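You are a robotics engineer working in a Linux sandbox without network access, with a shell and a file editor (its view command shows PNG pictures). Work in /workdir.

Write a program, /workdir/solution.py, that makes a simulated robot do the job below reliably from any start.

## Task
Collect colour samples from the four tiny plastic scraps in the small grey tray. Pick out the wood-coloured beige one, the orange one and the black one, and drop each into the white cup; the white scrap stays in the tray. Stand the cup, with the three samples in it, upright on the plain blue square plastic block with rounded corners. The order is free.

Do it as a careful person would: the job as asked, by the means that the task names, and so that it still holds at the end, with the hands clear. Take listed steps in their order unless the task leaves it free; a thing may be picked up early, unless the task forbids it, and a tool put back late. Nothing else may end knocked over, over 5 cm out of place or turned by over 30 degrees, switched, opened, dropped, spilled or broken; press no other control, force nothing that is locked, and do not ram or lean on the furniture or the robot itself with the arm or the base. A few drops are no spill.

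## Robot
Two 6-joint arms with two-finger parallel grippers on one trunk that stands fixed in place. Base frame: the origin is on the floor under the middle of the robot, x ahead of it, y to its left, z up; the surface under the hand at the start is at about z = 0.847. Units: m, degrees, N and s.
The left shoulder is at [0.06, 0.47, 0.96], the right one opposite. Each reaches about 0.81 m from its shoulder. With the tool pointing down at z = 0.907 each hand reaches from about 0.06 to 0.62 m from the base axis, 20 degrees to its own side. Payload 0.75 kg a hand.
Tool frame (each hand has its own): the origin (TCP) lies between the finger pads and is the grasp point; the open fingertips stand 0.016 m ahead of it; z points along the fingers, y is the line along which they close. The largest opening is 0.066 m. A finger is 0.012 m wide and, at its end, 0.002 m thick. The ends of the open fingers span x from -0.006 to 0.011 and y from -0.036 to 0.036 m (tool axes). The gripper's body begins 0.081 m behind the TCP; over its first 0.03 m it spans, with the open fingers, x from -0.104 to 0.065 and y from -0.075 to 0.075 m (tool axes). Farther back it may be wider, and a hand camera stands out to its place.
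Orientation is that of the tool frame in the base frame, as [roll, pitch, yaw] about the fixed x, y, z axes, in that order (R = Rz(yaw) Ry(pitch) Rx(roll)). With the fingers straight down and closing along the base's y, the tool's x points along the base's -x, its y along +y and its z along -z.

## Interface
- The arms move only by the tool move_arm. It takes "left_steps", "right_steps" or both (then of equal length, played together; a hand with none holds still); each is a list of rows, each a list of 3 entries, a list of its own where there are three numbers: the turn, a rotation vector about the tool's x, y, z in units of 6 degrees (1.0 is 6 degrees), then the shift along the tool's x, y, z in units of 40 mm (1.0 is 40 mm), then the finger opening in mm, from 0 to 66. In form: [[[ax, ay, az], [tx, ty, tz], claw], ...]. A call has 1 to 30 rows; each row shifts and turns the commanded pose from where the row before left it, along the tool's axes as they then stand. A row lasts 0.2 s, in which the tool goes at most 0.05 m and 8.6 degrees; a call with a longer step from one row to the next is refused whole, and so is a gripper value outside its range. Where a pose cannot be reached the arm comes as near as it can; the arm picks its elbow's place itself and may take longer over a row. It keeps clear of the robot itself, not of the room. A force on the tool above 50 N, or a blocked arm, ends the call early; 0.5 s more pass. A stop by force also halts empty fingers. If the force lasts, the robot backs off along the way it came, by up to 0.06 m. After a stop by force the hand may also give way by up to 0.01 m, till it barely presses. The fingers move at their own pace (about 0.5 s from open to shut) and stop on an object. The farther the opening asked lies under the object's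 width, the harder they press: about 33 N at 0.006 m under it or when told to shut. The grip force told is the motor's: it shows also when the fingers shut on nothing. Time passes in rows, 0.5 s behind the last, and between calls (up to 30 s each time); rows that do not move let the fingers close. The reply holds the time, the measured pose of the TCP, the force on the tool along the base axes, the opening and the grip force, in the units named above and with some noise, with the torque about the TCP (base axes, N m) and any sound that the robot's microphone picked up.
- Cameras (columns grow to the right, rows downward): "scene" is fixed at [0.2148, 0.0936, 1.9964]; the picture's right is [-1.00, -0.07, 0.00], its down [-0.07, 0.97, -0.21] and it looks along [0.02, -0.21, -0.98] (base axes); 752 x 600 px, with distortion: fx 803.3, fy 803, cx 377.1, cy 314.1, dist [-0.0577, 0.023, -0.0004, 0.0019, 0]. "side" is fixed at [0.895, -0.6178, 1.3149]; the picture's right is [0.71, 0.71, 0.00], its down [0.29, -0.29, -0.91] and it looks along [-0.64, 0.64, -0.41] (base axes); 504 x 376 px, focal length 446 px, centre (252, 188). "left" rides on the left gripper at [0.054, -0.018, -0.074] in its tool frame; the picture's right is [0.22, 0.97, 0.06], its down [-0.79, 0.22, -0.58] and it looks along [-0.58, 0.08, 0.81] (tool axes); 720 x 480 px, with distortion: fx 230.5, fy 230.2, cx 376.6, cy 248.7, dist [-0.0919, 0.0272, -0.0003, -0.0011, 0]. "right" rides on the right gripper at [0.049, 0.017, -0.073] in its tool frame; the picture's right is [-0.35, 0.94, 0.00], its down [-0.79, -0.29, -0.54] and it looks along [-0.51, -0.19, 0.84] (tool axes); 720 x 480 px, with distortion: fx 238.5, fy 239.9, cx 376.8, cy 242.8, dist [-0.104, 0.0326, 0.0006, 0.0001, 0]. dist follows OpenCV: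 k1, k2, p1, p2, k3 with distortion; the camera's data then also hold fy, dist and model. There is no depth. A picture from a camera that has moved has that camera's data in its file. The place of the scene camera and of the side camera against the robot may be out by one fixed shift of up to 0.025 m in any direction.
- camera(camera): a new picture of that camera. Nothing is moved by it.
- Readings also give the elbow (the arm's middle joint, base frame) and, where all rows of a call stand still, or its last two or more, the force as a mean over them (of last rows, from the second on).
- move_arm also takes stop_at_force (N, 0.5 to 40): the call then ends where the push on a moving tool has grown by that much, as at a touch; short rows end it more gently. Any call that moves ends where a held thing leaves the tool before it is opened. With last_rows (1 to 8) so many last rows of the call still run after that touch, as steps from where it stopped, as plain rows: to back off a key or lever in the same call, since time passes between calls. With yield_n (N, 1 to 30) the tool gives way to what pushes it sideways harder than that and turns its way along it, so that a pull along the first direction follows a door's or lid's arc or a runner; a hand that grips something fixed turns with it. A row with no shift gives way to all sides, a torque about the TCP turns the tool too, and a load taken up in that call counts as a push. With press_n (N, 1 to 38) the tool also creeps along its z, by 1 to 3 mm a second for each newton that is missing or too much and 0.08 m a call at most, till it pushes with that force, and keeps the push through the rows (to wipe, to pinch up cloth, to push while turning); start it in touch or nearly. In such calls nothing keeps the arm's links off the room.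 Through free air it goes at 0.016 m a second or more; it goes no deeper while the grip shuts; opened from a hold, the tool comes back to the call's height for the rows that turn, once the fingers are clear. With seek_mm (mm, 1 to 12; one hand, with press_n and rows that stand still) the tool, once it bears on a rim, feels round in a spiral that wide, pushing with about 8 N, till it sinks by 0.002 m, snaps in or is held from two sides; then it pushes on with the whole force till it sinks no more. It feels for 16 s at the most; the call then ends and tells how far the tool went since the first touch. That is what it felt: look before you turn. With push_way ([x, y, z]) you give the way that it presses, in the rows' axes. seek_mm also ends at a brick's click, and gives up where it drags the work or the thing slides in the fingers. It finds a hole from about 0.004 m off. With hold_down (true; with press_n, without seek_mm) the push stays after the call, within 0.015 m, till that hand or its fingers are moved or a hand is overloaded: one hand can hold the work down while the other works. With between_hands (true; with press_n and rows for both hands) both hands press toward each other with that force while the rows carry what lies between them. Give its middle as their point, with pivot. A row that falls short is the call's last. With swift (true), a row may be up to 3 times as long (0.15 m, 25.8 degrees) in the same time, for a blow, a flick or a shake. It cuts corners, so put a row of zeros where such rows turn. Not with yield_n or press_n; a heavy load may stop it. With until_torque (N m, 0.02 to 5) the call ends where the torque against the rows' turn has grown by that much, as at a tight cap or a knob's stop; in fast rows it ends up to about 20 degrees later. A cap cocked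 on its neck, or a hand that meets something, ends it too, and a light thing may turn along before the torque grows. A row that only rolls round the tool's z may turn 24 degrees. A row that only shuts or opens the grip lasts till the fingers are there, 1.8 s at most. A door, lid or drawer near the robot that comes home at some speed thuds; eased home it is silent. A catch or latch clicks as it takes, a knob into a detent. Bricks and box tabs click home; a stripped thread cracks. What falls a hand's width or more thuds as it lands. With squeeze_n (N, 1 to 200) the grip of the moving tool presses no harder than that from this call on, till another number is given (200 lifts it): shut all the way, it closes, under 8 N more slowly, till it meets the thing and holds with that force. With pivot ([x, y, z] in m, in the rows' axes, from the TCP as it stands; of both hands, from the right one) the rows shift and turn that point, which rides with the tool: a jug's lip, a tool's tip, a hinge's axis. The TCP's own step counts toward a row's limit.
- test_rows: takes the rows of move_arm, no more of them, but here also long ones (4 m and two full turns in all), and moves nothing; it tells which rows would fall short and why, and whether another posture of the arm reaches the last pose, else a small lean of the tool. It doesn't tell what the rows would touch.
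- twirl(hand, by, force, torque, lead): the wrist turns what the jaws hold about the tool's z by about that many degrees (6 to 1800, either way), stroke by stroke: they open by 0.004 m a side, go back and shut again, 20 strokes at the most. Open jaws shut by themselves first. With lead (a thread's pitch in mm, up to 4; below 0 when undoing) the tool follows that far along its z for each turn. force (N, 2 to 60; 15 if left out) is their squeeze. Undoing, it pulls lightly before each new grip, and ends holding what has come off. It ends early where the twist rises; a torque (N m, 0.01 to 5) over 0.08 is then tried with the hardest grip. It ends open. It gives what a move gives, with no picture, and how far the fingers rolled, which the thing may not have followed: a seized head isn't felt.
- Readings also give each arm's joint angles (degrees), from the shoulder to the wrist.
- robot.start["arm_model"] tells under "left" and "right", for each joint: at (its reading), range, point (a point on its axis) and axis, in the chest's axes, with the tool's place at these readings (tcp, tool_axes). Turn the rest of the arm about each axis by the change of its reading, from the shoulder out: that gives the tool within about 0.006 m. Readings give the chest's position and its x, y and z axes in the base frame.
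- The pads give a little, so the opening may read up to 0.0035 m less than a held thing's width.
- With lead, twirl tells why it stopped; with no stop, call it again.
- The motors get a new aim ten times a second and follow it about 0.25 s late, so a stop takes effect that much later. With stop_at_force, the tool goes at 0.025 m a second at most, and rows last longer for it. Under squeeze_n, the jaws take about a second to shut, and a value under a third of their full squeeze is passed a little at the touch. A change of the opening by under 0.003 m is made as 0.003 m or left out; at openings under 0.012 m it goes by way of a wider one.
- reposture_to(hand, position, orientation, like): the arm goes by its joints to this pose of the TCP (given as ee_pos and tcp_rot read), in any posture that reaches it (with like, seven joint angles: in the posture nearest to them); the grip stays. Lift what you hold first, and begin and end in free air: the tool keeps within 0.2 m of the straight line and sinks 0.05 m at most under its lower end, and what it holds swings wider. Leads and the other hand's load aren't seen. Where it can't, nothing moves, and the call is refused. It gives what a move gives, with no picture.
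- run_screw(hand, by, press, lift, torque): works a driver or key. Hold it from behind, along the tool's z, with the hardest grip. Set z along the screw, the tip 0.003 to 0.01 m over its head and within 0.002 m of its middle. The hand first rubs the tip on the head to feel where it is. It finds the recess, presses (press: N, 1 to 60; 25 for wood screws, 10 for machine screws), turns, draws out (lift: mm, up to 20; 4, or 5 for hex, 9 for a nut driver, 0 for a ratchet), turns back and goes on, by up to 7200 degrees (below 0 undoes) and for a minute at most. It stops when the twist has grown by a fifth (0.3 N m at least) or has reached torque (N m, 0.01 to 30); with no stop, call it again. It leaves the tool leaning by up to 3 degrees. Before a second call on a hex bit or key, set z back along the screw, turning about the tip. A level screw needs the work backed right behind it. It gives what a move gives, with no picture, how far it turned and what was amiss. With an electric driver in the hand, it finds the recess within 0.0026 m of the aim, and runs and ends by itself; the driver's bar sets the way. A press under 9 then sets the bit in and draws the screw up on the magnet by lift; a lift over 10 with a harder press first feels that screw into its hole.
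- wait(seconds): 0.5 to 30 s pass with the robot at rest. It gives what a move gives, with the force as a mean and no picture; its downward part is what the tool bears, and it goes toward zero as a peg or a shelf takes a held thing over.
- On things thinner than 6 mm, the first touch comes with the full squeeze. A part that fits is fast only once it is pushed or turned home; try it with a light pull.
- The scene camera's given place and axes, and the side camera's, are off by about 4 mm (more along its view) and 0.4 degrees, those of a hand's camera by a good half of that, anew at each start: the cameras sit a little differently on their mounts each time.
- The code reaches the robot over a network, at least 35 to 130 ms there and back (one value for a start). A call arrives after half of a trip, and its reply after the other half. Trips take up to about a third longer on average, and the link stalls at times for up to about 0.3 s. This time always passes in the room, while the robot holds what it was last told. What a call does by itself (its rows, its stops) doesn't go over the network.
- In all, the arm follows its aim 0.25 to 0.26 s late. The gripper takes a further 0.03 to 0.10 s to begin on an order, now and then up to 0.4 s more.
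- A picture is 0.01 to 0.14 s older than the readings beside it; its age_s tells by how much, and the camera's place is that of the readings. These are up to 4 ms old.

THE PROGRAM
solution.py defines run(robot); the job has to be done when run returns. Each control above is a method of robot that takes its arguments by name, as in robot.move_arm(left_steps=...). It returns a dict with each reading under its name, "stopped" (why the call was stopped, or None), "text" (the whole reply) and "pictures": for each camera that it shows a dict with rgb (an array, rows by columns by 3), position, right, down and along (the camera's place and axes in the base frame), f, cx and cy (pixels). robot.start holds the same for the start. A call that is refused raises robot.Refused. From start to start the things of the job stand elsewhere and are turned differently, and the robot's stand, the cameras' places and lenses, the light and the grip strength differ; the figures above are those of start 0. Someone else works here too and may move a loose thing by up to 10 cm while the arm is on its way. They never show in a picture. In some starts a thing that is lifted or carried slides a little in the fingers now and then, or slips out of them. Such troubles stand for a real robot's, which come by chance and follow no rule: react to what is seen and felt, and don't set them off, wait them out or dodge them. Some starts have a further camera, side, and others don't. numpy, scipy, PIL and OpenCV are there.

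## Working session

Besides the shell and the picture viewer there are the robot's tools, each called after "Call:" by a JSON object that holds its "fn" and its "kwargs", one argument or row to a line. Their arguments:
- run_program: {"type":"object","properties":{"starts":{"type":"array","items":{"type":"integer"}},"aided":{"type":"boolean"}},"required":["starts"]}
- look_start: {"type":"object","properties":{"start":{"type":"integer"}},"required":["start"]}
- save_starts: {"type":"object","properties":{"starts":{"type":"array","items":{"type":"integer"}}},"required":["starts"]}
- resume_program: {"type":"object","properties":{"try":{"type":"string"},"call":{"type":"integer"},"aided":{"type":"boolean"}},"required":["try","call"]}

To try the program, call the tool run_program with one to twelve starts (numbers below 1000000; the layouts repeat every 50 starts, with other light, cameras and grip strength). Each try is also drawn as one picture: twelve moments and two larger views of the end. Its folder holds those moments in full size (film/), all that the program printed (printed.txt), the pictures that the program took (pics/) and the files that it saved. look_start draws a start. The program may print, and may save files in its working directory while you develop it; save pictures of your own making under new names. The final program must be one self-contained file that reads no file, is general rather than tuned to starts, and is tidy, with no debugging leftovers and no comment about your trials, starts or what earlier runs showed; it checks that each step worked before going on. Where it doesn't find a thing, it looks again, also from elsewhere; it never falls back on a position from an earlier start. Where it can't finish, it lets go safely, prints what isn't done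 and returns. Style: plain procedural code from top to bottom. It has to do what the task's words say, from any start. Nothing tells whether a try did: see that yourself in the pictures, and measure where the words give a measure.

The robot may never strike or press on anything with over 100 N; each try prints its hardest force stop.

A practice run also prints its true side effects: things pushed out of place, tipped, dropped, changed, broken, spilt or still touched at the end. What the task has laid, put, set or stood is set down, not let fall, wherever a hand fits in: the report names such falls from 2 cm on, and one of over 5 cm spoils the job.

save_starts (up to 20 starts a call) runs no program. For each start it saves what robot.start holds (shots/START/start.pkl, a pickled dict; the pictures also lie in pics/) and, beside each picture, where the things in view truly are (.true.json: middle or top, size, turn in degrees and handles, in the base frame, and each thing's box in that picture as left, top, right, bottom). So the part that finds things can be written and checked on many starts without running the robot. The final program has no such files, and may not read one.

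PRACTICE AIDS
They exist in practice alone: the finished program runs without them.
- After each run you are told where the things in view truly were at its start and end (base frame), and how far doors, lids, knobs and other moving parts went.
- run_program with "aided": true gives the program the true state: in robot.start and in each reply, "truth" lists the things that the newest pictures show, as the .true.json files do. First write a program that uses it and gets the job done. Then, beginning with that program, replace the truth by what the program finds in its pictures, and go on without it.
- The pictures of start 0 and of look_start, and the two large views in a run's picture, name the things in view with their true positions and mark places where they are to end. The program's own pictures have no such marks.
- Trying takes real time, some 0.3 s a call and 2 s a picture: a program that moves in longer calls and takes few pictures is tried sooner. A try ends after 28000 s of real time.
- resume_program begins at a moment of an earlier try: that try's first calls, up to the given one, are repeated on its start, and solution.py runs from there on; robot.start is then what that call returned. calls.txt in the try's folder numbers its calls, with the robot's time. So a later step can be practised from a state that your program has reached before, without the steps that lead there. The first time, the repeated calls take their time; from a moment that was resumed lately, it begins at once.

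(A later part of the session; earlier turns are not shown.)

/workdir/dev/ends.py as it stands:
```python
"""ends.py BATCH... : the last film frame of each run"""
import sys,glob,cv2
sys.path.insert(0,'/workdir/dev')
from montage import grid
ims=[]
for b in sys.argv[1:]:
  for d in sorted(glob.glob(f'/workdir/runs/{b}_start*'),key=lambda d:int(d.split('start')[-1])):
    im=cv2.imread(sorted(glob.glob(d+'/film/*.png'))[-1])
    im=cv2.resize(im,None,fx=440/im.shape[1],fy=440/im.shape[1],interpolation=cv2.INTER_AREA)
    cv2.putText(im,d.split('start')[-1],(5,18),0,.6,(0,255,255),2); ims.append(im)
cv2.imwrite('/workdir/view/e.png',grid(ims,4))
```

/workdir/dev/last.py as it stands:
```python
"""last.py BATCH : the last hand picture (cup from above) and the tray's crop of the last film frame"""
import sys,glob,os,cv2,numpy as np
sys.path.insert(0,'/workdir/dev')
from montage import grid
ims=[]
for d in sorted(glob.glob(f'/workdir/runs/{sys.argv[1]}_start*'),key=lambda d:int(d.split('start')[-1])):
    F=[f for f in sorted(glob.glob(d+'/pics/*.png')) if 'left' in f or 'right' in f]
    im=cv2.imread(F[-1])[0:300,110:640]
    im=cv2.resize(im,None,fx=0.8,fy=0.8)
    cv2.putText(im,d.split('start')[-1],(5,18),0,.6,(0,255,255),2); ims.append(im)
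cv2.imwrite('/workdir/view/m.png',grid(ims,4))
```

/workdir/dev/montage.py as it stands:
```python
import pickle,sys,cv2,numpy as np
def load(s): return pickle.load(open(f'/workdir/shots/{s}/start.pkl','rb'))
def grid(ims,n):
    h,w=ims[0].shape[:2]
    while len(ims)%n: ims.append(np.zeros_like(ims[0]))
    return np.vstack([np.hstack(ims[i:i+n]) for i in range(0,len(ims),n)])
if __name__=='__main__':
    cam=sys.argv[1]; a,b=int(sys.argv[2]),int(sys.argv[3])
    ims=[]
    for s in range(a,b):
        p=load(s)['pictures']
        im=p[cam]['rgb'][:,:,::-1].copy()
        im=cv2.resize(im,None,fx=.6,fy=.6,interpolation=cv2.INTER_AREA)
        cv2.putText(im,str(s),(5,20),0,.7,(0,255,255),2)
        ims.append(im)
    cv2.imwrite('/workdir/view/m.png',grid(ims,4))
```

View /workdir/view/m.png

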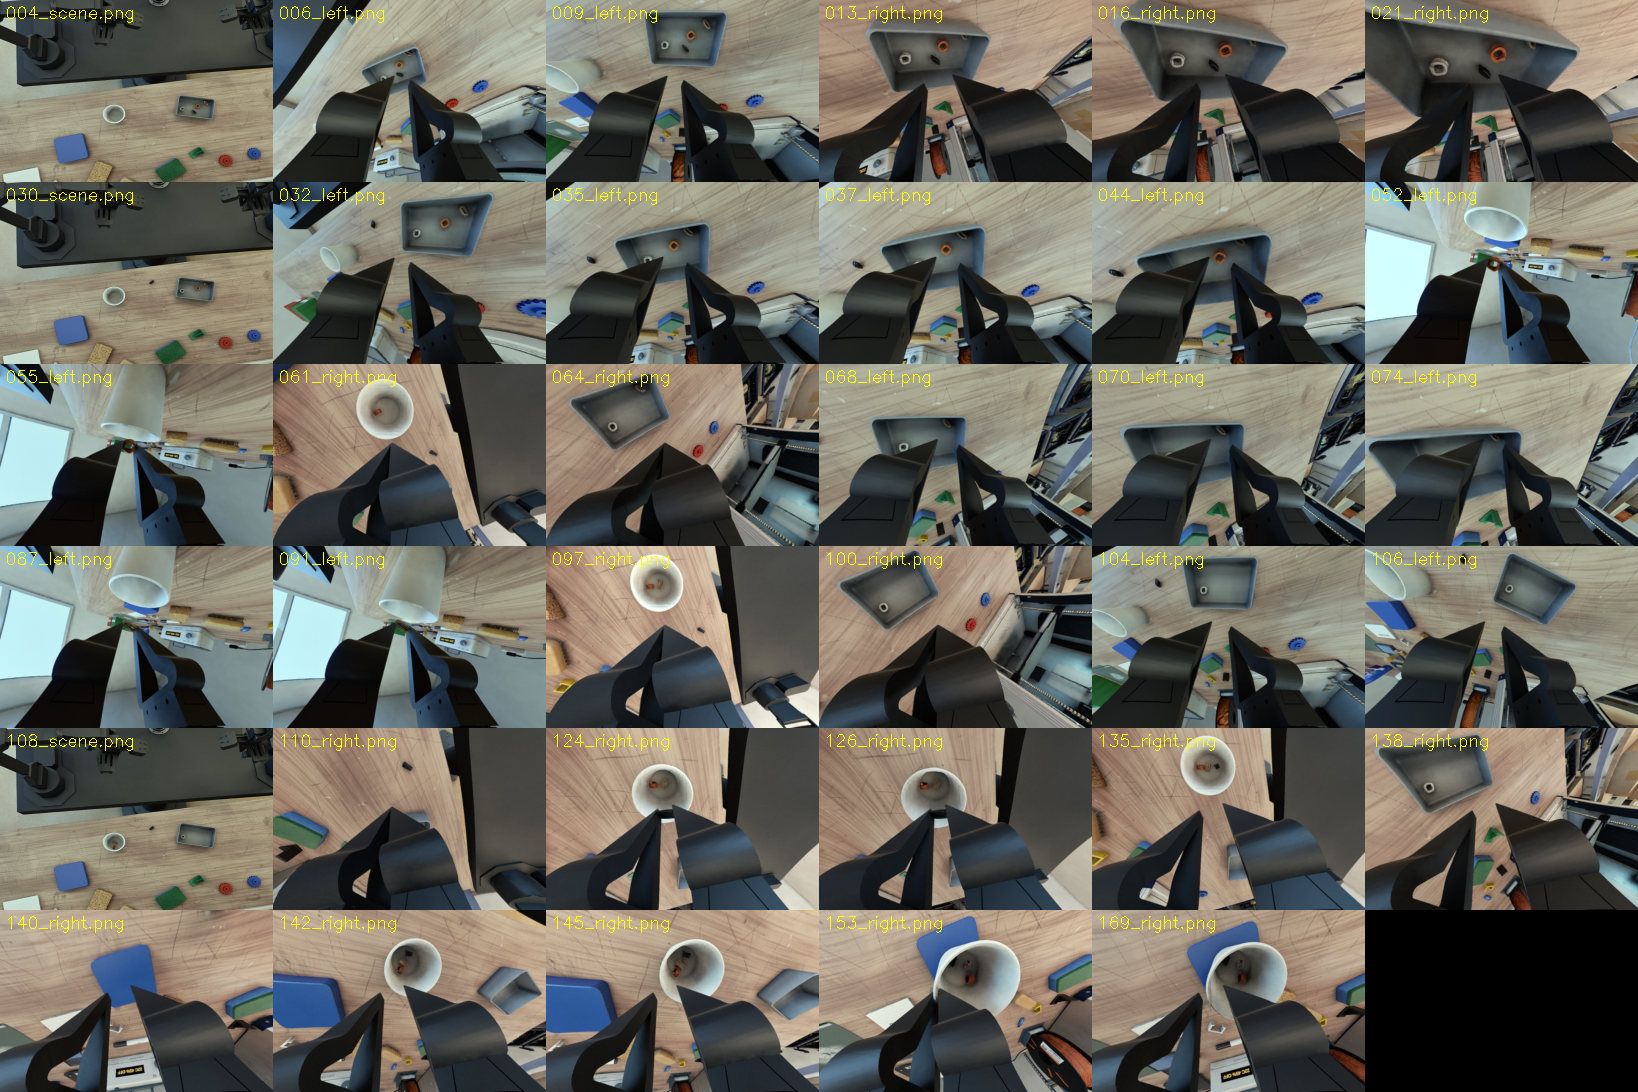

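Call:
{"fn": "run_program", "kwargs": {
  "starts": [4046,5009,5012,5016,5018,5020,5026,5027,5033,5037,5041,5045]
}}

```text
start 4046: the program ran to its end; ended at 218 s after 147 calls; force stops 0; side effects: none; picture: runs/072_start4046/film.png
truly, at the start (base frame, m): purge scrap middle [0.407, 0.104, 0.854], turned -153.0 degrees; desiccant cup middle [0.495, -0.188, 0.879], turned 169.0 degrees; purge scrap middle [0.448, 0.093, 0.854], turned -109.0 degrees; purge scrap middle [0.447, 0.047, 0.854], turned -93.0 degrees; weighing riser top [0.447, -0.296, 0.876], turned -139.0 degrees; scrap tray middle [0.44, 0.067, 0.867], turned -88.0 degrees; purge scrap middle [0.451, 0.02, 0.854], turned -88.0 degrees; weighing riser middle [0.447, -0.296, 0.86], turned -135.0 degrees; sponge middle [0.594, -0.221, 0.86]; printed gear middle [0.644, 0.093, 0.852], turned 39.0 degrees; printed bracket middle [0.651, -0.107, 0.865], turned 1.0 degrees
truly, at the end (base frame, m): purge scrap middle [0.443, -0.295, 0.886], turned 51.0 degrees; desiccant cup middle [0.45, -0.297, 0.911], turned 154.0 degrees; purge scrap middle [0.456, -0.308, 0.887], turned -172.0 degrees; purge scrap middle [0.443, -0.311, 0.887], turned -81.0 degrees; weighing riser top [0.448, -0.296, 0.876], turned -139.0 degrees; weighing riser middle [0.448, -0.296, 0.86], turned -135.0 degrees; scrap tray middle [0.438, 0.067, 0.867], turned -87.0 degrees
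truly, parts that move: printer nine screen turns from -12 (shut) to 25 (open) degrees: -0 at the start, -0 to -0 on the way, -0 at the end
Done.

start 5009: the program ran to its end; ended at 154 s after 117 calls; force stops 0; side effects: none; picture: runs/072_start5009/film.png
truly, at the start (base frame, m): purge scrap middle [0.375, -0.119, 0.863], turned -5.0 degrees; desiccant cup middle [0.418, 0.063, 0.888], turned -85.0 degrees; purge scrap middle [0.371, -0.167, 0.863], turned 125.0 degrees; purge scrap middle [0.339, -0.171, 0.863], turned -158.0 degrees; weighing riser top [0.382, 0.269, 0.883], turned -108.0 degrees; scrap tray middle [0.365, -0.166, 0.877], turned -97.0 degrees; purge scrap middle [0.369, -0.21, 0.863], turned -97.0 degrees; weighing riser middle [0.382, 0.269, 0.868], turned -104.0 degrees; printed bracket middle [0.53, 0.018, 0.872], turned 5.0 degrees; printed gear middle [0.529, 0.133, 0.861], turned -121.0 degrees; printed gear middle [0.607, 0.074, 0.861], turned -97.0 degrees; sponge middle [0.619, -0.149, 0.869]
truly, at the end (base frame, m): purge scrap middle [0.392, 0.264, 0.895], turned -158.0 degrees; desiccant cup middle [0.386, 0.268, 0.919], turned -70.0 degrees; purge scrap middle [0.37, 0.264, 0.893], turned -121.0 degrees; purge scrap middle [0.38, 0.282, 0.895], turned 114.0 degrees; weighing riser top [0.382, 0.269, 0.883], turned -108.0 degrees; scrap tray middle [0.364, -0.168, 0.877], turned -97.0 degrees; purge scrap middle [0.367, -0.212, 0.863], turned -97.0 degrees; weighing riser middle [0.382, 0.269, 0.868], turned -104.0 degrees
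truly, parts that move: printer nine bed slides from -220 (shut) to 24 (open) mm: -120 at the start, -120 to -120 on the way, -120 at the end
Done.

start 5012: the program ran to its end; ended at 156 s after 121 calls; force stops 0; side effects: none; picture: runs/072_start5012/film.png
truly, at the start (base frame, m): purge scrap middle [0.36, 0.085, 0.865], turned 177.0 degrees; desiccant cup middle [0.412, -0.251, 0.894], turned 38.0 degrees; purge scrap middle [0.391, 0.03, 0.865], turned 47.0 degrees; purge scrap middle [0.36, 0.033, 0.865], turned 106.0 degrees; weighing riser top [0.304, -0.45, 0.884], turned 144.0 degrees; weighing riser middle [0.304, -0.45, 0.87], turned 148.0 degrees; nail brush middle [0.537, -0.274, 0.872], turned -105.0 degrees; sponge middle [0.541, -0.143, 0.871]; purge scrap middle [0.372, -0.016, 0.865], turned -104.0 degrees; printed clip middle [0.504, -0.555, 0.863], turned 47.0 degrees; filament spool middle [0.585, 0.78, 0.998], turned 3.0 degrees
truly, at the end (base frame, m): purge scrap middle [0.29, -0.444, 0.895], turned -158.0 degrees; desiccant cup middle [0.306, -0.453, 0.924], turned 8.0 degrees; purge scrap middle [0.317, -0.464, 0.896], turned -167.0 degrees; purge scrap middle [0.325, -0.446, 0.896], turned 23.0 degrees; weighing riser top [0.304, -0.45, 0.884], turned 144.0 degrees; weighing riser middle [0.304, -0.45, 0.87], turned 148.0 degrees; scrap tray middle [0.377, 0.053, 0.877], turned -104.0 degrees; purge scrap middle [0.375, 0.002, 0.865], turned -104.0 degrees
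truly, parts that move: printer nine bed slides from -220 (shut) to 24 (open) mm: -120 at the start, -120 to -120 on the way, -120 at the end; dryer heat dial turns from -50 (shut) to 50 (open) degrees: -50 at the start, -50 to -50 on the way, -50 at the end
Done.

start 5016: the program ran to its end; ended at 164 s after 118 calls; force stops 0; side effects: none; picture: runs/072_start5016/film.png
truly, at the start (base frame, m): purge scrap middle [0.366, 0.143, 0.852], turned 155.0 degrees; desiccant cup middle [0.465, -0.005, 0.883], turned -34.0 degrees; purge scrap middle [0.398, 0.199, 0.852], turned 162.0 degrees; purge scrap middle [0.387, 0.174, 0.852], turned 71.0 degrees; weighing riser top [0.476, -0.341, 0.873], turned 2.0 degrees; scrap tray middle [0.39, 0.153, 0.866], turned -95.0 degrees; purge scrap middle [0.395, 0.11, 0.852], turned -95.0 degrees; sponge middle [0.551, 0.12, 0.859]; printed bracket middle [0.542, 0.249, 0.862], turned 19.0 degrees; nail brush middle [0.591, -0.059, 0.86], turned -136.0 degrees; weighing riser middle [0.476, -0.341, 0.858], turned 6.0 degrees; printed gear middle [0.558, 0.323, 0.851], turned -59.0 degrees; printed clip middle [0.594, -0.257, 0.85], turned -127.0 degrees
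truly, at the end (base frame, m): purge scrap middle [0.476, -0.338, 0.885], turned 87.0 degrees; desiccant cup middle [0.482, -0.34, 0.914], turned -75.0 degrees; weighing riser top [0.478, -0.341, 0.873], turned 2.0 degrees; scrap tray middle [0.39, 0.153, 0.866], turned -95.0 degrees; purge scrap middle [0.395, 0.11, 0.852], turned -95.0 degrees
truly, parts that move: dryer heat dial turns from -50 (shut) to 50 (open) degrees: -50 at the start, -50 to -50 on the way, -50 at the end
Done.

start 5018: the program ran to its end; ended at 169 s after 138 calls; force stops 0; side effects: none; picture: runs/072_start5018/film.png
truly, at the start (base frame, m): purge scrap middle [0.365, -0.018, 0.86], turned -162.0 degrees; desiccant cup middle [0.421, -0.266, 0.886], turned -37.0 degrees; purge scrap middle [0.361, 0.05, 0.86], turned -149.0 degrees; purge scrap middle [0.393, -0.016, 0.86], turned -57.0 degrees; weighing riser top [0.291, -0.476, 0.88], turned -162.0 degrees; weighing riser middle [0.291, -0.476, 0.865], turned -158.0 degrees; printed clip middle [0.497, -0.52, 0.858], turned 69.0 degrees; sanding block middle [0.607, -0.444, 0.865], turned -22.0 degrees; filament spool middle [0.531, 0.777, 0.993], turned -38.0 degrees; nail brush middle [0.618, -0.23, 0.867], turned -157.0 degrees
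truly, at the end (base frame, m): purge scrap middle [0.299, -0.486, 0.892], turned -38.0 degrees; desiccant cup middle [0.293, -0.479, 0.917], turned -71.0 degrees; purge scrap middle [0.278, -0.482, 0.892], turned -45.0 degrees; purge scrap middle [0.281, -0.463, 0.892], turned -139.0 degrees; weighing riser top [0.291, -0.476, 0.88], turned -162.0 degrees; weighing riser middle [0.291, -0.476, 0.865], turned -158.0 degrees; purge scrap middle [0.384, -0.053, 0.86], turned -82.0 degrees; scrap tray middle [0.389, -0.001, 0.873], turned -97.0 degrees
Done.

start 5020: the program ran to its end; ended at 190 s after 125 calls; force stops 0; side effects: none; picture: runs/072_start5020/film.png
truly, at the start (base frame, m): purge scrap middle [0.415, 0.152, 0.866], turned 7.0 degrees; desiccant cup middle [0.478, -0.109, 0.893], turned 2.0 degrees; purge scrap middle [0.38, 0.192, 0.866], turned -153.0 degrees; purge scrap middle [0.38, 0.123, 0.866], turned -88.0 degrees; weighing riser top [0.363, -0.178, 0.888], turned 72.0 degrees; weighing riser middle [0.363, -0.178, 0.873], turned 76.0 degrees; scrap tray middle [0.391, 0.15, 0.878], turned -74.0 degrees; purge scrap middle [0.413, 0.11, 0.866], turned -74.0 degrees; printed gear middle [0.543, 0.236, 0.865], turned -47.0 degrees; printed bracket middle [0.579, 0.109, 0.877], turned -64.0 degrees
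truly, at the end (base frame, m): desiccant cup middle [0.359, -0.176, 0.925], turned 4.0 degrees; purge scrap middle [0.342, -0.173, 0.898], turned -109.0 degrees; weighing riser top [0.363, -0.178, 0.888], turned 72.0 degrees; weighing riser middle [0.363, -0.178, 0.873], turned 76.0 degrees; scrap tray middle [0.39, 0.153, 0.878], turned -74.0 degrees; purge scrap middle [0.412, 0.113, 0.866], turned -74.0 degrees
Done.

start 5026: the program ran to its end; ended at 184 s after 119 calls; force stops 0; side effects: none; picture: runs/072_start5026/film.png
truly, at the start (base frame, m): purge scrap middle [0.502, 0.149, 0.854], turned -87.0 degrees; desiccant cup middle [0.496, -0.064, 0.882], turned -156.0 degrees; purge scrap middle [0.464, 0.161, 0.854], turned 9.0 degrees; purge scrap middle [0.481, 0.122, 0.854], turned 18.0 degrees; weighing riser top [0.354, -0.176, 0.871], turned 64.0 degrees; weighing riser middle [0.354, -0.176, 0.858], turned 68.0 degrees; scrap tray middle [0.481, 0.135, 0.867], turned -82.0 degrees; purge scrap middle [0.497, 0.094, 0.854], turned -82.0 degrees; printed bracket middle [0.607, 0.092, 0.865], turned -74.0 degrees
truly, at the end (base frame, m): purge scrap middle [0.339, -0.182, 0.884], turned 105.0 degrees; desiccant cup middle [0.355, -0.176, 0.91], turned -156.0 degrees; purge scrap middle [0.355, -0.178, 0.884], turned 23.0 degrees; purge scrap middle [0.346, -0.16, 0.884], turned 108.0 degrees; weighing riser top [0.355, -0.175, 0.871], turned 64.0 degrees; weighing riser middle [0.355, -0.175, 0.858], turned 68.0 degrees
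Done.

start 5027: the program ran to its end; ended at 143 s after 116 calls; force stops 0; side effects: none; picture: runs/072_start5027/film.png
truly, at the start (base frame, m): purge scrap middle [0.397, 0.267, 0.865], turned -149.0 degrees; desiccant cup middle [0.415, 0.127, 0.896], turned -116.0 degrees; purge scrap middle [0.335, 0.307, 0.865], turned -74.0 degrees; purge scrap middle [0.342, 0.218, 0.865], turned -100.0 degrees; weighing riser top [0.323, -0.004, 0.885], turned 110.0 degrees; scrap tray middle [0.366, 0.257, 0.878], turned -80.0 degrees; purge scrap middle [0.384, 0.211, 0.865], turned -80.0 degrees; printer nine screen middle [0.67, 0.283, 1.312], turned to -0.0 degrees (shut -12.0, open 25.0); printed gear middle [0.576, 0.292, 0.863], turned -74.0 degrees; printed clip middle [0.541, -0.44, 0.863], turned 98.0 degrees; printed gear middle [0.551, 0.205, 0.863], turned 87.0 degrees; sanding block middle [0.548, -0.342, 0.87], turned -1.0 degrees; job card middle [0.54, -0.606, 0.866], turned -87.0 degrees; pad of job cards middle [0.544, -0.603, 0.86], turned -89.0 degrees; printed bracket middle [0.557, 0.122, 0.876], turned -44.0 degrees
truly, at the end (base frame, m): purge scrap middle [0.302, -0.008, 0.896], turned 96.0 degrees; desiccant cup middle [0.319, -0.005, 0.926], turned -135.0 degrees; purge scrap middle [0.333, -0.018, 0.896], turned 168.0 degrees; purge scrap middle [0.315, 0.005, 0.896], turned 158.0 degrees; weighing riser top [0.323, -0.004, 0.885], turned 110.0 degrees; scrap tray middle [0.356, 0.26, 0.878], turned -77.0 degrees; purge scrap middle [0.376, 0.215, 0.865], turned -77.0 degrees; weighing riser middle [0.323, -0.004, 0.87], turned 114.0 degrees
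truly, parts that move: printer nine screen turns from -12 (shut) to 25 (open) degrees: -0 at the start, -0 to -0 on the way, -0 at the end; printer nine bed slides from -220 (shut) to 24 (open) mm: -120 at the start, -120 to -120 on the way, -120 at the end
Done.

start 5033: the program ran to its end; ended at 151 s after 113 calls; force stops 0; side effects: none; picture: runs/072_start5033/film.png
truly, at the start (base frame, m): purge scrap middle [0.394, 0.257, 0.864], turned -41.0 degrees; desiccant cup middle [0.422, 0.024, 0.894], turned -73.0 degrees; purge scrap middle [0.385, 0.182, 0.864], turned 55.0 degrees; purge scrap middle [0.412, 0.205, 0.864], turned 71.0 degrees; weighing riser top [0.34, -0.193, 0.883], turned 115.0 degrees; weighing riser middle [0.34, -0.193, 0.869], turned 119.0 degrees; scrap tray middle [0.389, 0.201, 0.877], turned -96.0 degrees; purge scrap middle [0.393, 0.153, 0.864], turned -96.0 degrees; printed gear middle [0.544, 0.291, 0.862], turned 140.0 degrees; printed gear middle [0.579, 0.166, 0.862], turned 134.0 degrees; sponge middle [0.598, -0.034, 0.87]; printer nine screen middle [0.681, 0.287, 1.311], turned to -0.0 degrees (shut -12.0, open 25.0); printed bracket middle [0.641, 0.056, 0.875], turned -34.0 degrees
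truly, at the end (base frame, m): purge scrap middle [0.336, -0.181, 0.894], turned -123.0 degrees; desiccant cup middle [0.34, -0.192, 0.923], turned -70.0 degrees; purge scrap middle [0.349, -0.186, 0.894], turned 105.0 degrees; purge scrap middle [0.326, -0.203, 0.894], turned 145.0 degrees; weighing riser top [0.34, -0.193, 0.883], turned 115.0 degrees; weighing riser middle [0.34, -0.193, 0.869], turned 119.0 degrees; scrap tray middle [0.387, 0.2, 0.877], turned -96.0 degrees; purge scrap middle [0.392, 0.153, 0.864], turned -96.0 degrees
truly, parts that move: printer nine screen turns from -12 (shut) to 25 (open) degrees: -0 at the start, -0 to -0 on the way, -0 at the end; printer nine bed slides from -220 (shut) to 24 (open) mm: -120 at the start, -120 to -120 on the way, -120 at the end
Done.

start 5037: the program ran to its end; ended at 173 s after 119 calls; force stops 0; side effects: none; picture: runs/072_start5037/film.png
truly, at the start (base frame, m): purge scrap middle [0.476, 0.124, 0.85], turned 93.0 degrees; desiccant cup middle [0.534, -0.037, 0.878], turned 77.0 degrees; purge scrap middle [0.433, 0.157, 0.85], turned 124.0 degrees; purge scrap middle [0.45, 0.102, 0.85], turned -167.0 degrees; weighing riser top [0.489, -0.178, 0.869], turned 68.0 degrees; filament spool middle [0.528, 0.72, 0.984], turned -95.0 degrees; weighing riser middle [0.489, -0.178, 0.855], turned 72.0 degrees; purge scrap middle [0.456, 0.067, 0.85], turned -98.0 degrees; scrap tray middle [0.453, 0.116, 0.861], turned -98.0 degrees; filament spool middle [0.558, 1.025, 0.984], turned -54.0 degrees; printed bracket middle [0.627, -0.059, 0.862], turned -2.0 degrees; printed gear middle [0.567, 0.076, 0.849], turned -56.0 degrees
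truly, at the end (base frame, m): purge scrap middle [0.492, -0.164, 0.879], turned 133.0 degrees; desiccant cup middle [0.489, -0.181, 0.907], turned 62.0 degrees; purge scrap middle [0.488, -0.181, 0.881], turned -108.0 degrees; purge scrap middle [0.488, -0.198, 0.879], turned 139.0 degrees; weighing riser top [0.49, -0.178, 0.869], turned 68.0 degrees; scrap tray middle [0.453, 0.116, 0.861], turned -98.0 degrees
truly, parts that move: printer nine screen turns from -12 (shut) to 25 (open) degrees: -0 at the start, -0 to -0 on the way, -0 at the end; printer nine bed slides from -220 (shut) to 24 (open) mm: -120 at the start, -120 to -120 on the way, -120 at the end; printer nine heat key slides from 0 (shut) to 2 (open) mm: -0 at the start, -0 to -0 on the way, -0 at the end
Done.

start 5041: the program ran to its end; ended at 152 s after 119 calls; force stops 0; side effects: none; picture: runs/072_start5041/film.png
truly, at the start (base frame, m): purge scrap middle [0.433, -0.157, 0.859], turned -160.0 degrees; desiccant cup middle [0.286, 0.058, 0.886], turned -163.0 degrees; purge scrap middle [0.417, -0.181, 0.859], turned 24.0 degrees; purge scrap middle [0.447, -0.183, 0.859], turned -155.0 degrees; weighing riser top [0.349, 0.282, 0.879], turned 104.0 degrees; weighing riser middle [0.349, 0.282, 0.864], turned 108.0 degrees; scrap tray middle [0.446, -0.181, 0.872], turned -103.0 degrees; purge scrap middle [0.445, -0.225, 0.859], turned -103.0 degrees; printed gear middle [0.491, 0.284, 0.857], turned -65.0 degrees; sponge middle [0.573, -0.063, 0.865]; printed bracket middle [0.6, 0.062, 0.869], turned 45.0 degrees; nail brush middle [0.62, -0.18, 0.866], turned -125.0 degrees; printed gear middle [0.609, 0.233, 0.857], turned -75.0 degrees
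truly, at the end (base frame, m): purge scrap middle [0.355, 0.264, 0.889], turned 39.0 degrees; desiccant cup middle [0.35, 0.282, 0.916], turned -134.0 degrees; purge scrap middle [0.341, 0.268, 0.89], turned -88.0 degrees; purge scrap middle [0.338, 0.291, 0.889], turned -22.0 degrees; weighing riser top [0.349, 0.282, 0.879], turned 104.0 degrees; weighing riser middle [0.349, 0.282, 0.864], turned 108.0 degrees; purge scrap middle [0.443, -0.223, 0.859], turned -104.0 degrees; scrap tray middle [0.444, -0.178, 0.872], turned -104.0 degrees
truly, parts that move: dryer heat dial turns from -50 (shut) to 50 (open) degrees: -50 at the start, -50 to -50 on the way, -50 at the end; printer nine screen turns from -12 (shut) to 25 (open) degrees: -0 at the start, -0 to -0 on the way, -0 at the end
Done.

start 5045: the program ran to its end; ended at 158 s after 122 calls; force stops 0; side effects: none; picture: runs/072_start5045/film.png
truly, at the start (base frame, m): purge scrap middle [0.328, 0.275, 0.866], turned 28.0 degrees; desiccant cup middle [0.357, 0.017, 0.896], turned 27.0 degrees; purge scrap middle [0.354, 0.292, 0.866], turned 97.0 degrees; purge scrap middle [0.338, 0.336, 0.866], turned -170.0 degrees; weighing riser top [0.45, -0.169, 0.887], turned 149.0 degrees; scrap tray middle [0.347, 0.3, 0.878], turned -79.0 degrees; purge scrap middle [0.365, 0.26, 0.866], turned -79.0 degrees; printed gear middle [0.52, 0.259, 0.864], turned -67.0 degrees; printer nine screen middle [0.641, 0.244, 1.313], turned to -0.0 degrees (shut -12.0, open 25.0); sanding block middle [0.567, -0.418, 0.871], turned -34.0 degrees; printed clip middle [0.572, -0.519, 0.864], turned 97.0 degrees; nail brush middle [0.566, -0.278, 0.873], turned -128.0 degrees; printed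 gear middle [0.605, 0.119, 0.864], turned -34.0 degrees; job card middle [0.578, -0.651, 0.866], turned -83.0 degrees; weighing riser middle [0.45, -0.169, 0.871], turned 153.0 degrees; pad of job cards middle [0.581, -0.648, 0.861], turned -85.0 degrees
truly, at the end (base frame, m): purge scrap middle [0.45, -0.153, 0.898], turned 28.0 degrees; desiccant cup middle [0.449, -0.165, 0.927], turned 7.0 degrees; purge scrap middle [0.462, -0.16, 0.899], turned -112.0 degrees; purge scrap middle [0.44, -0.174, 0.898], turned -107.0 degrees; weighing riser top [0.45, -0.169, 0.887], turned 149.0 degrees; scrap tray middle [0.347, 0.3, 0.878], turned -79.0 degrees; purge scrap middle [0.365, 0.26, 0.866], turned -79.0 degrees; weighing riser middle [0.45, -0.169, 0.871], turned 153.0 degrees
truly, parts that move: printer nine screen turns from -12 (shut) to 25 (open) degrees: -0 at the start, -0 to -0 on the way, -0 at the end
Done.
```

```bash
cd /workdir && python3 dev/last.py 072; python3 dev/ends.py 072; cmp solution.py dev/final_v6.py && cmp solution.py runs/072_start5045/solution.py && echo same; grep -n "#" solution.py | grep -v "# ---" | cut -c1-140; grep -n "print(\|^import\|^from" solution.py; grep -ciE "trial|earlier run|start [0-9]|truth|debug|open\(" solution.py; python3 -m pyflakes solution.py 2>&1 | head -3
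```

```text
same
125:TIP = np.array([0.0033, 0.0, 0.016])    # middle of the fingertips in the tool frame
172:# A size is half the length, half the width and the height. The radii of the corners and of
173:# the top edge (lip) are shares of the half width; taper is the foot's width over the top's.
182:FLOOR = 0.004       # thickness of the tray's and the cup's floor
183:CUP_FLOOR = 0.74    # radius of the cup's floor over that of its rim
243:# One Kalman filter holds the bench's height, each thing's place, turn and size, and how far
244:# each camera truly is from its reading (a shift and a turn; for a hand, about its TCP).
440:LEAST_AREA = {"orange": 28, "beige": 18, "white": 28, "black": 30}      # square millimetres
532:# A pose is the place of the fingertips, the hand's yaw, and its lean along x and y (radians).
533:WRIST = np.array([0.0, 0.0, -0.2])      # in the tool frame
746:        # Shelves stand beside the bench: draw back, turn, and pass sideways close to the shoulder.
824:PINCH_DEPTH = 0.022     # of the fingertips below the rim of the cup
940:    off_centre = [0.006 * (colour == "orange"), 0]      # a fingertip would wedge in the orange scrap's hole
2:import cv2
3:import numpy as np
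4:from scipy import ndimage
5:from scipy.spatial.transform import Rotation
1484:            print("Setback:", trouble)
1502:    print("Not done: " + "; ".join(undone) if undone else "Done.")
5
python3.13: No module named pyflakes
```

View /workdir/view/m.png

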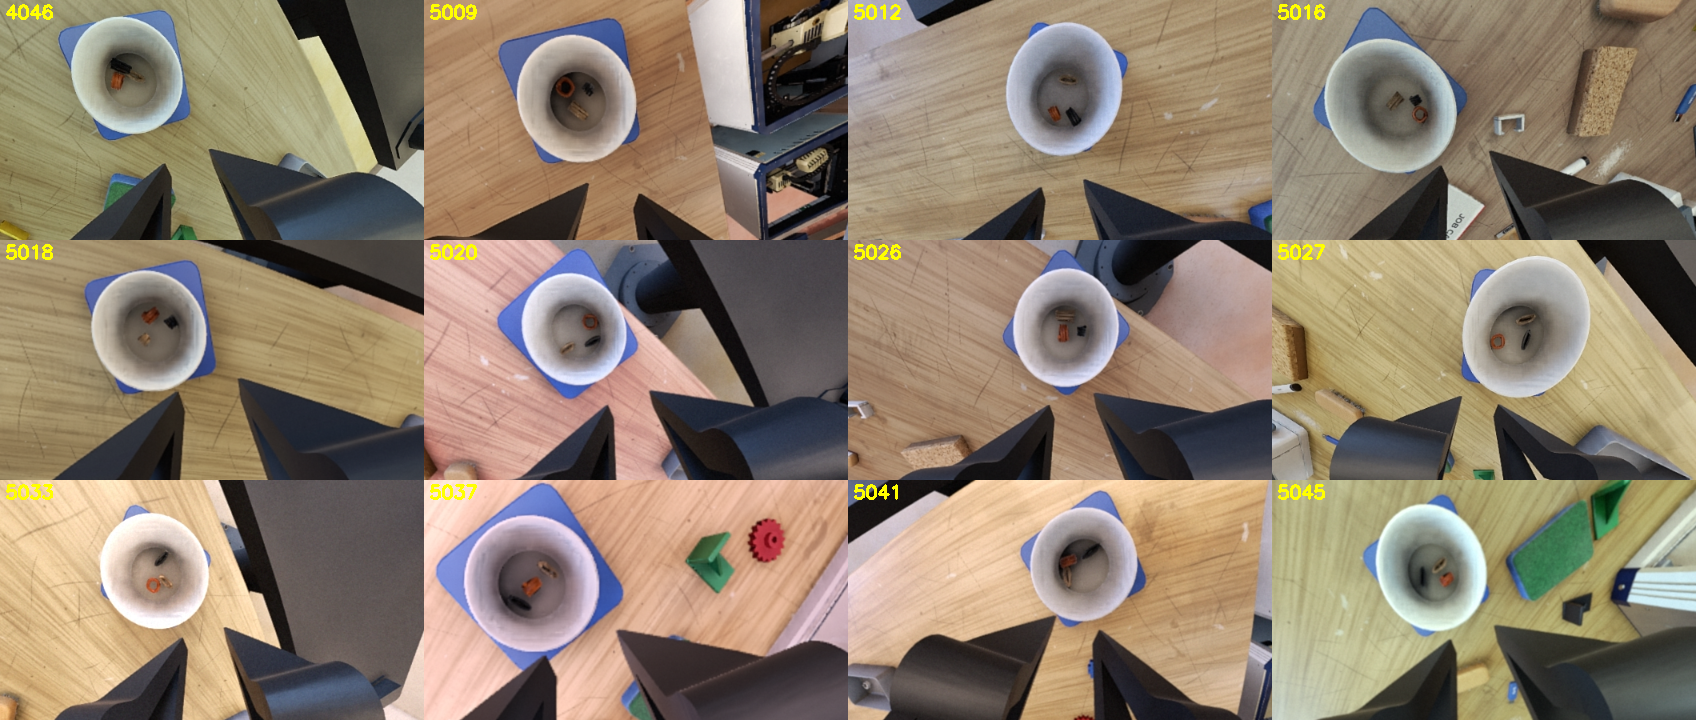

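View /workdir/view/e.png

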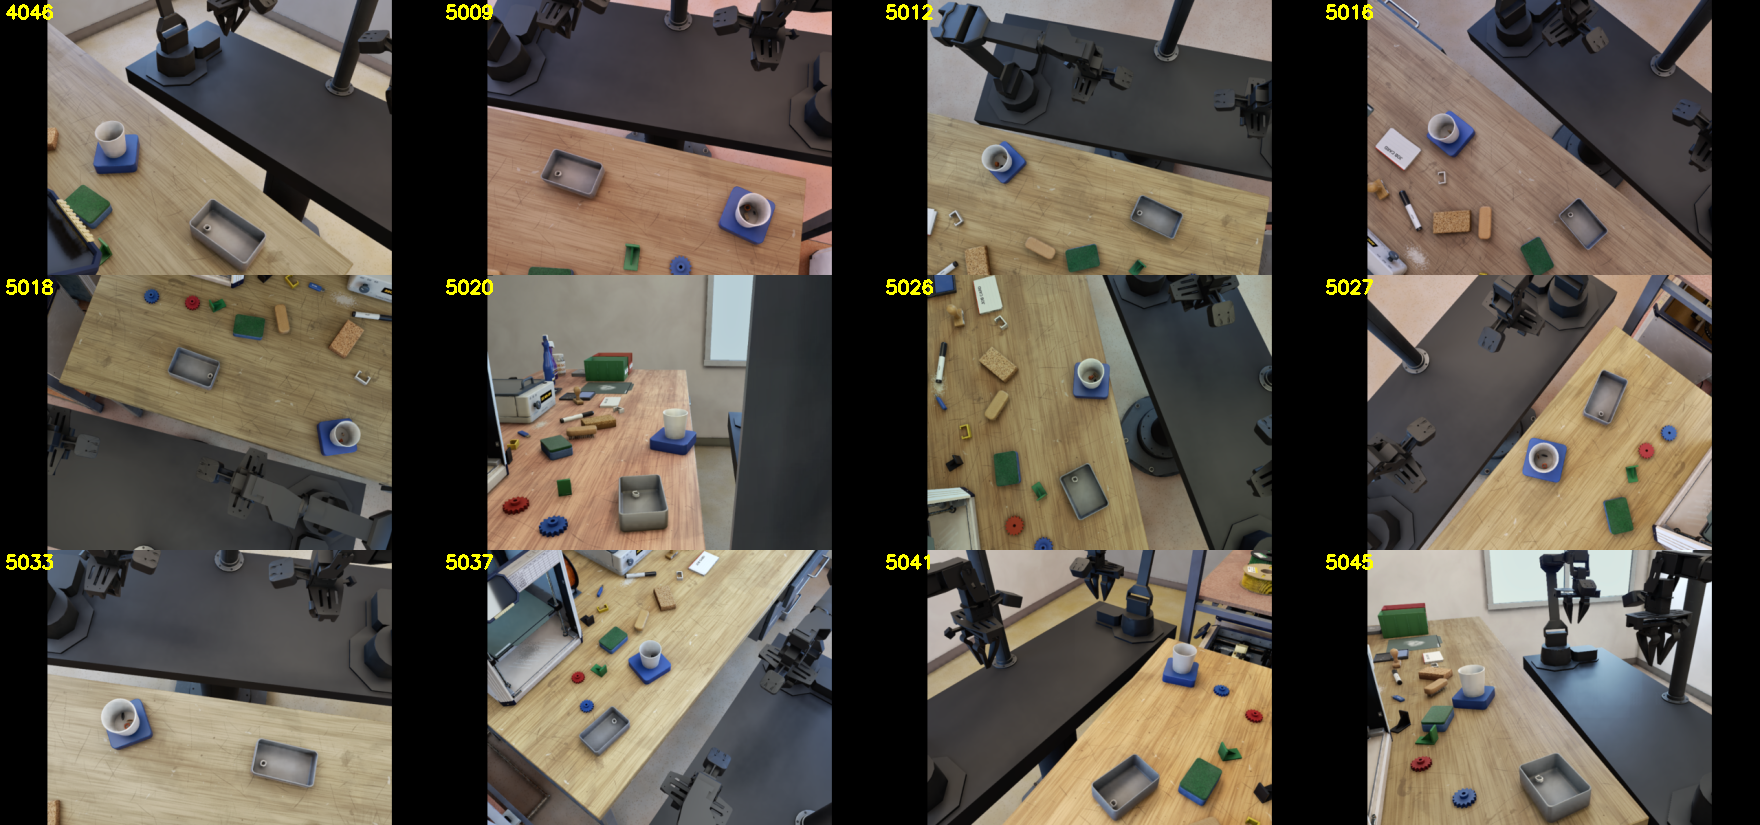

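```bash
cd /workdir && grep -niE "trial|earlier run|start [0-9]|truth|debug|open\(" solution.py; python3 - <<'E'
G={}; exec(open('/workdir/solution.py').read(),G)
def play(title,steps):
    job={"dropped":0,"counted":set(),"in cup":set()}; out=[]
    for dropped,shown in steps:
        job["dropped"]=dropped; G["scraps_in"]=lambda *a:dict.fromkeys(shown.split())
        out.append(G["check_cup"](job))
    print(title,out,'missing:',G["missing_samples"](job))
play('black covered by orange',[(1,'black'),(2,'orange'),(3,'orange beige'),(3,'orange beige')])
play('beige never arrived    ',[(1,'black'),(2,'black orange'),(3,'black orange')])
play('cup emptied at the end ',[(1,'black'),(2,'black orange'),(3,'black orange beige'),(3,'')])
E
cmp solution.py runs/072_start5045/solution.py && echo unchanged
```

```text
858:    trials = job["random"].uniform(low, high, (1500, len(low)))
860:        best = trials[np.argsort(cost(trials))[:keep]]
862:        trials = np.vstack([best, np.clip(near, low, high)])
863:    costs = cost(trials)
864:    return trials[costs.argmin()], costs.min()
black covered by orange [True, True, True, True] missing: []
beige never arrived     [True, True, False] missing: ['beige']
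cup emptied at the end  [True, True, True, False] missing: ['beige', 'black', 'orange']
unchanged
```

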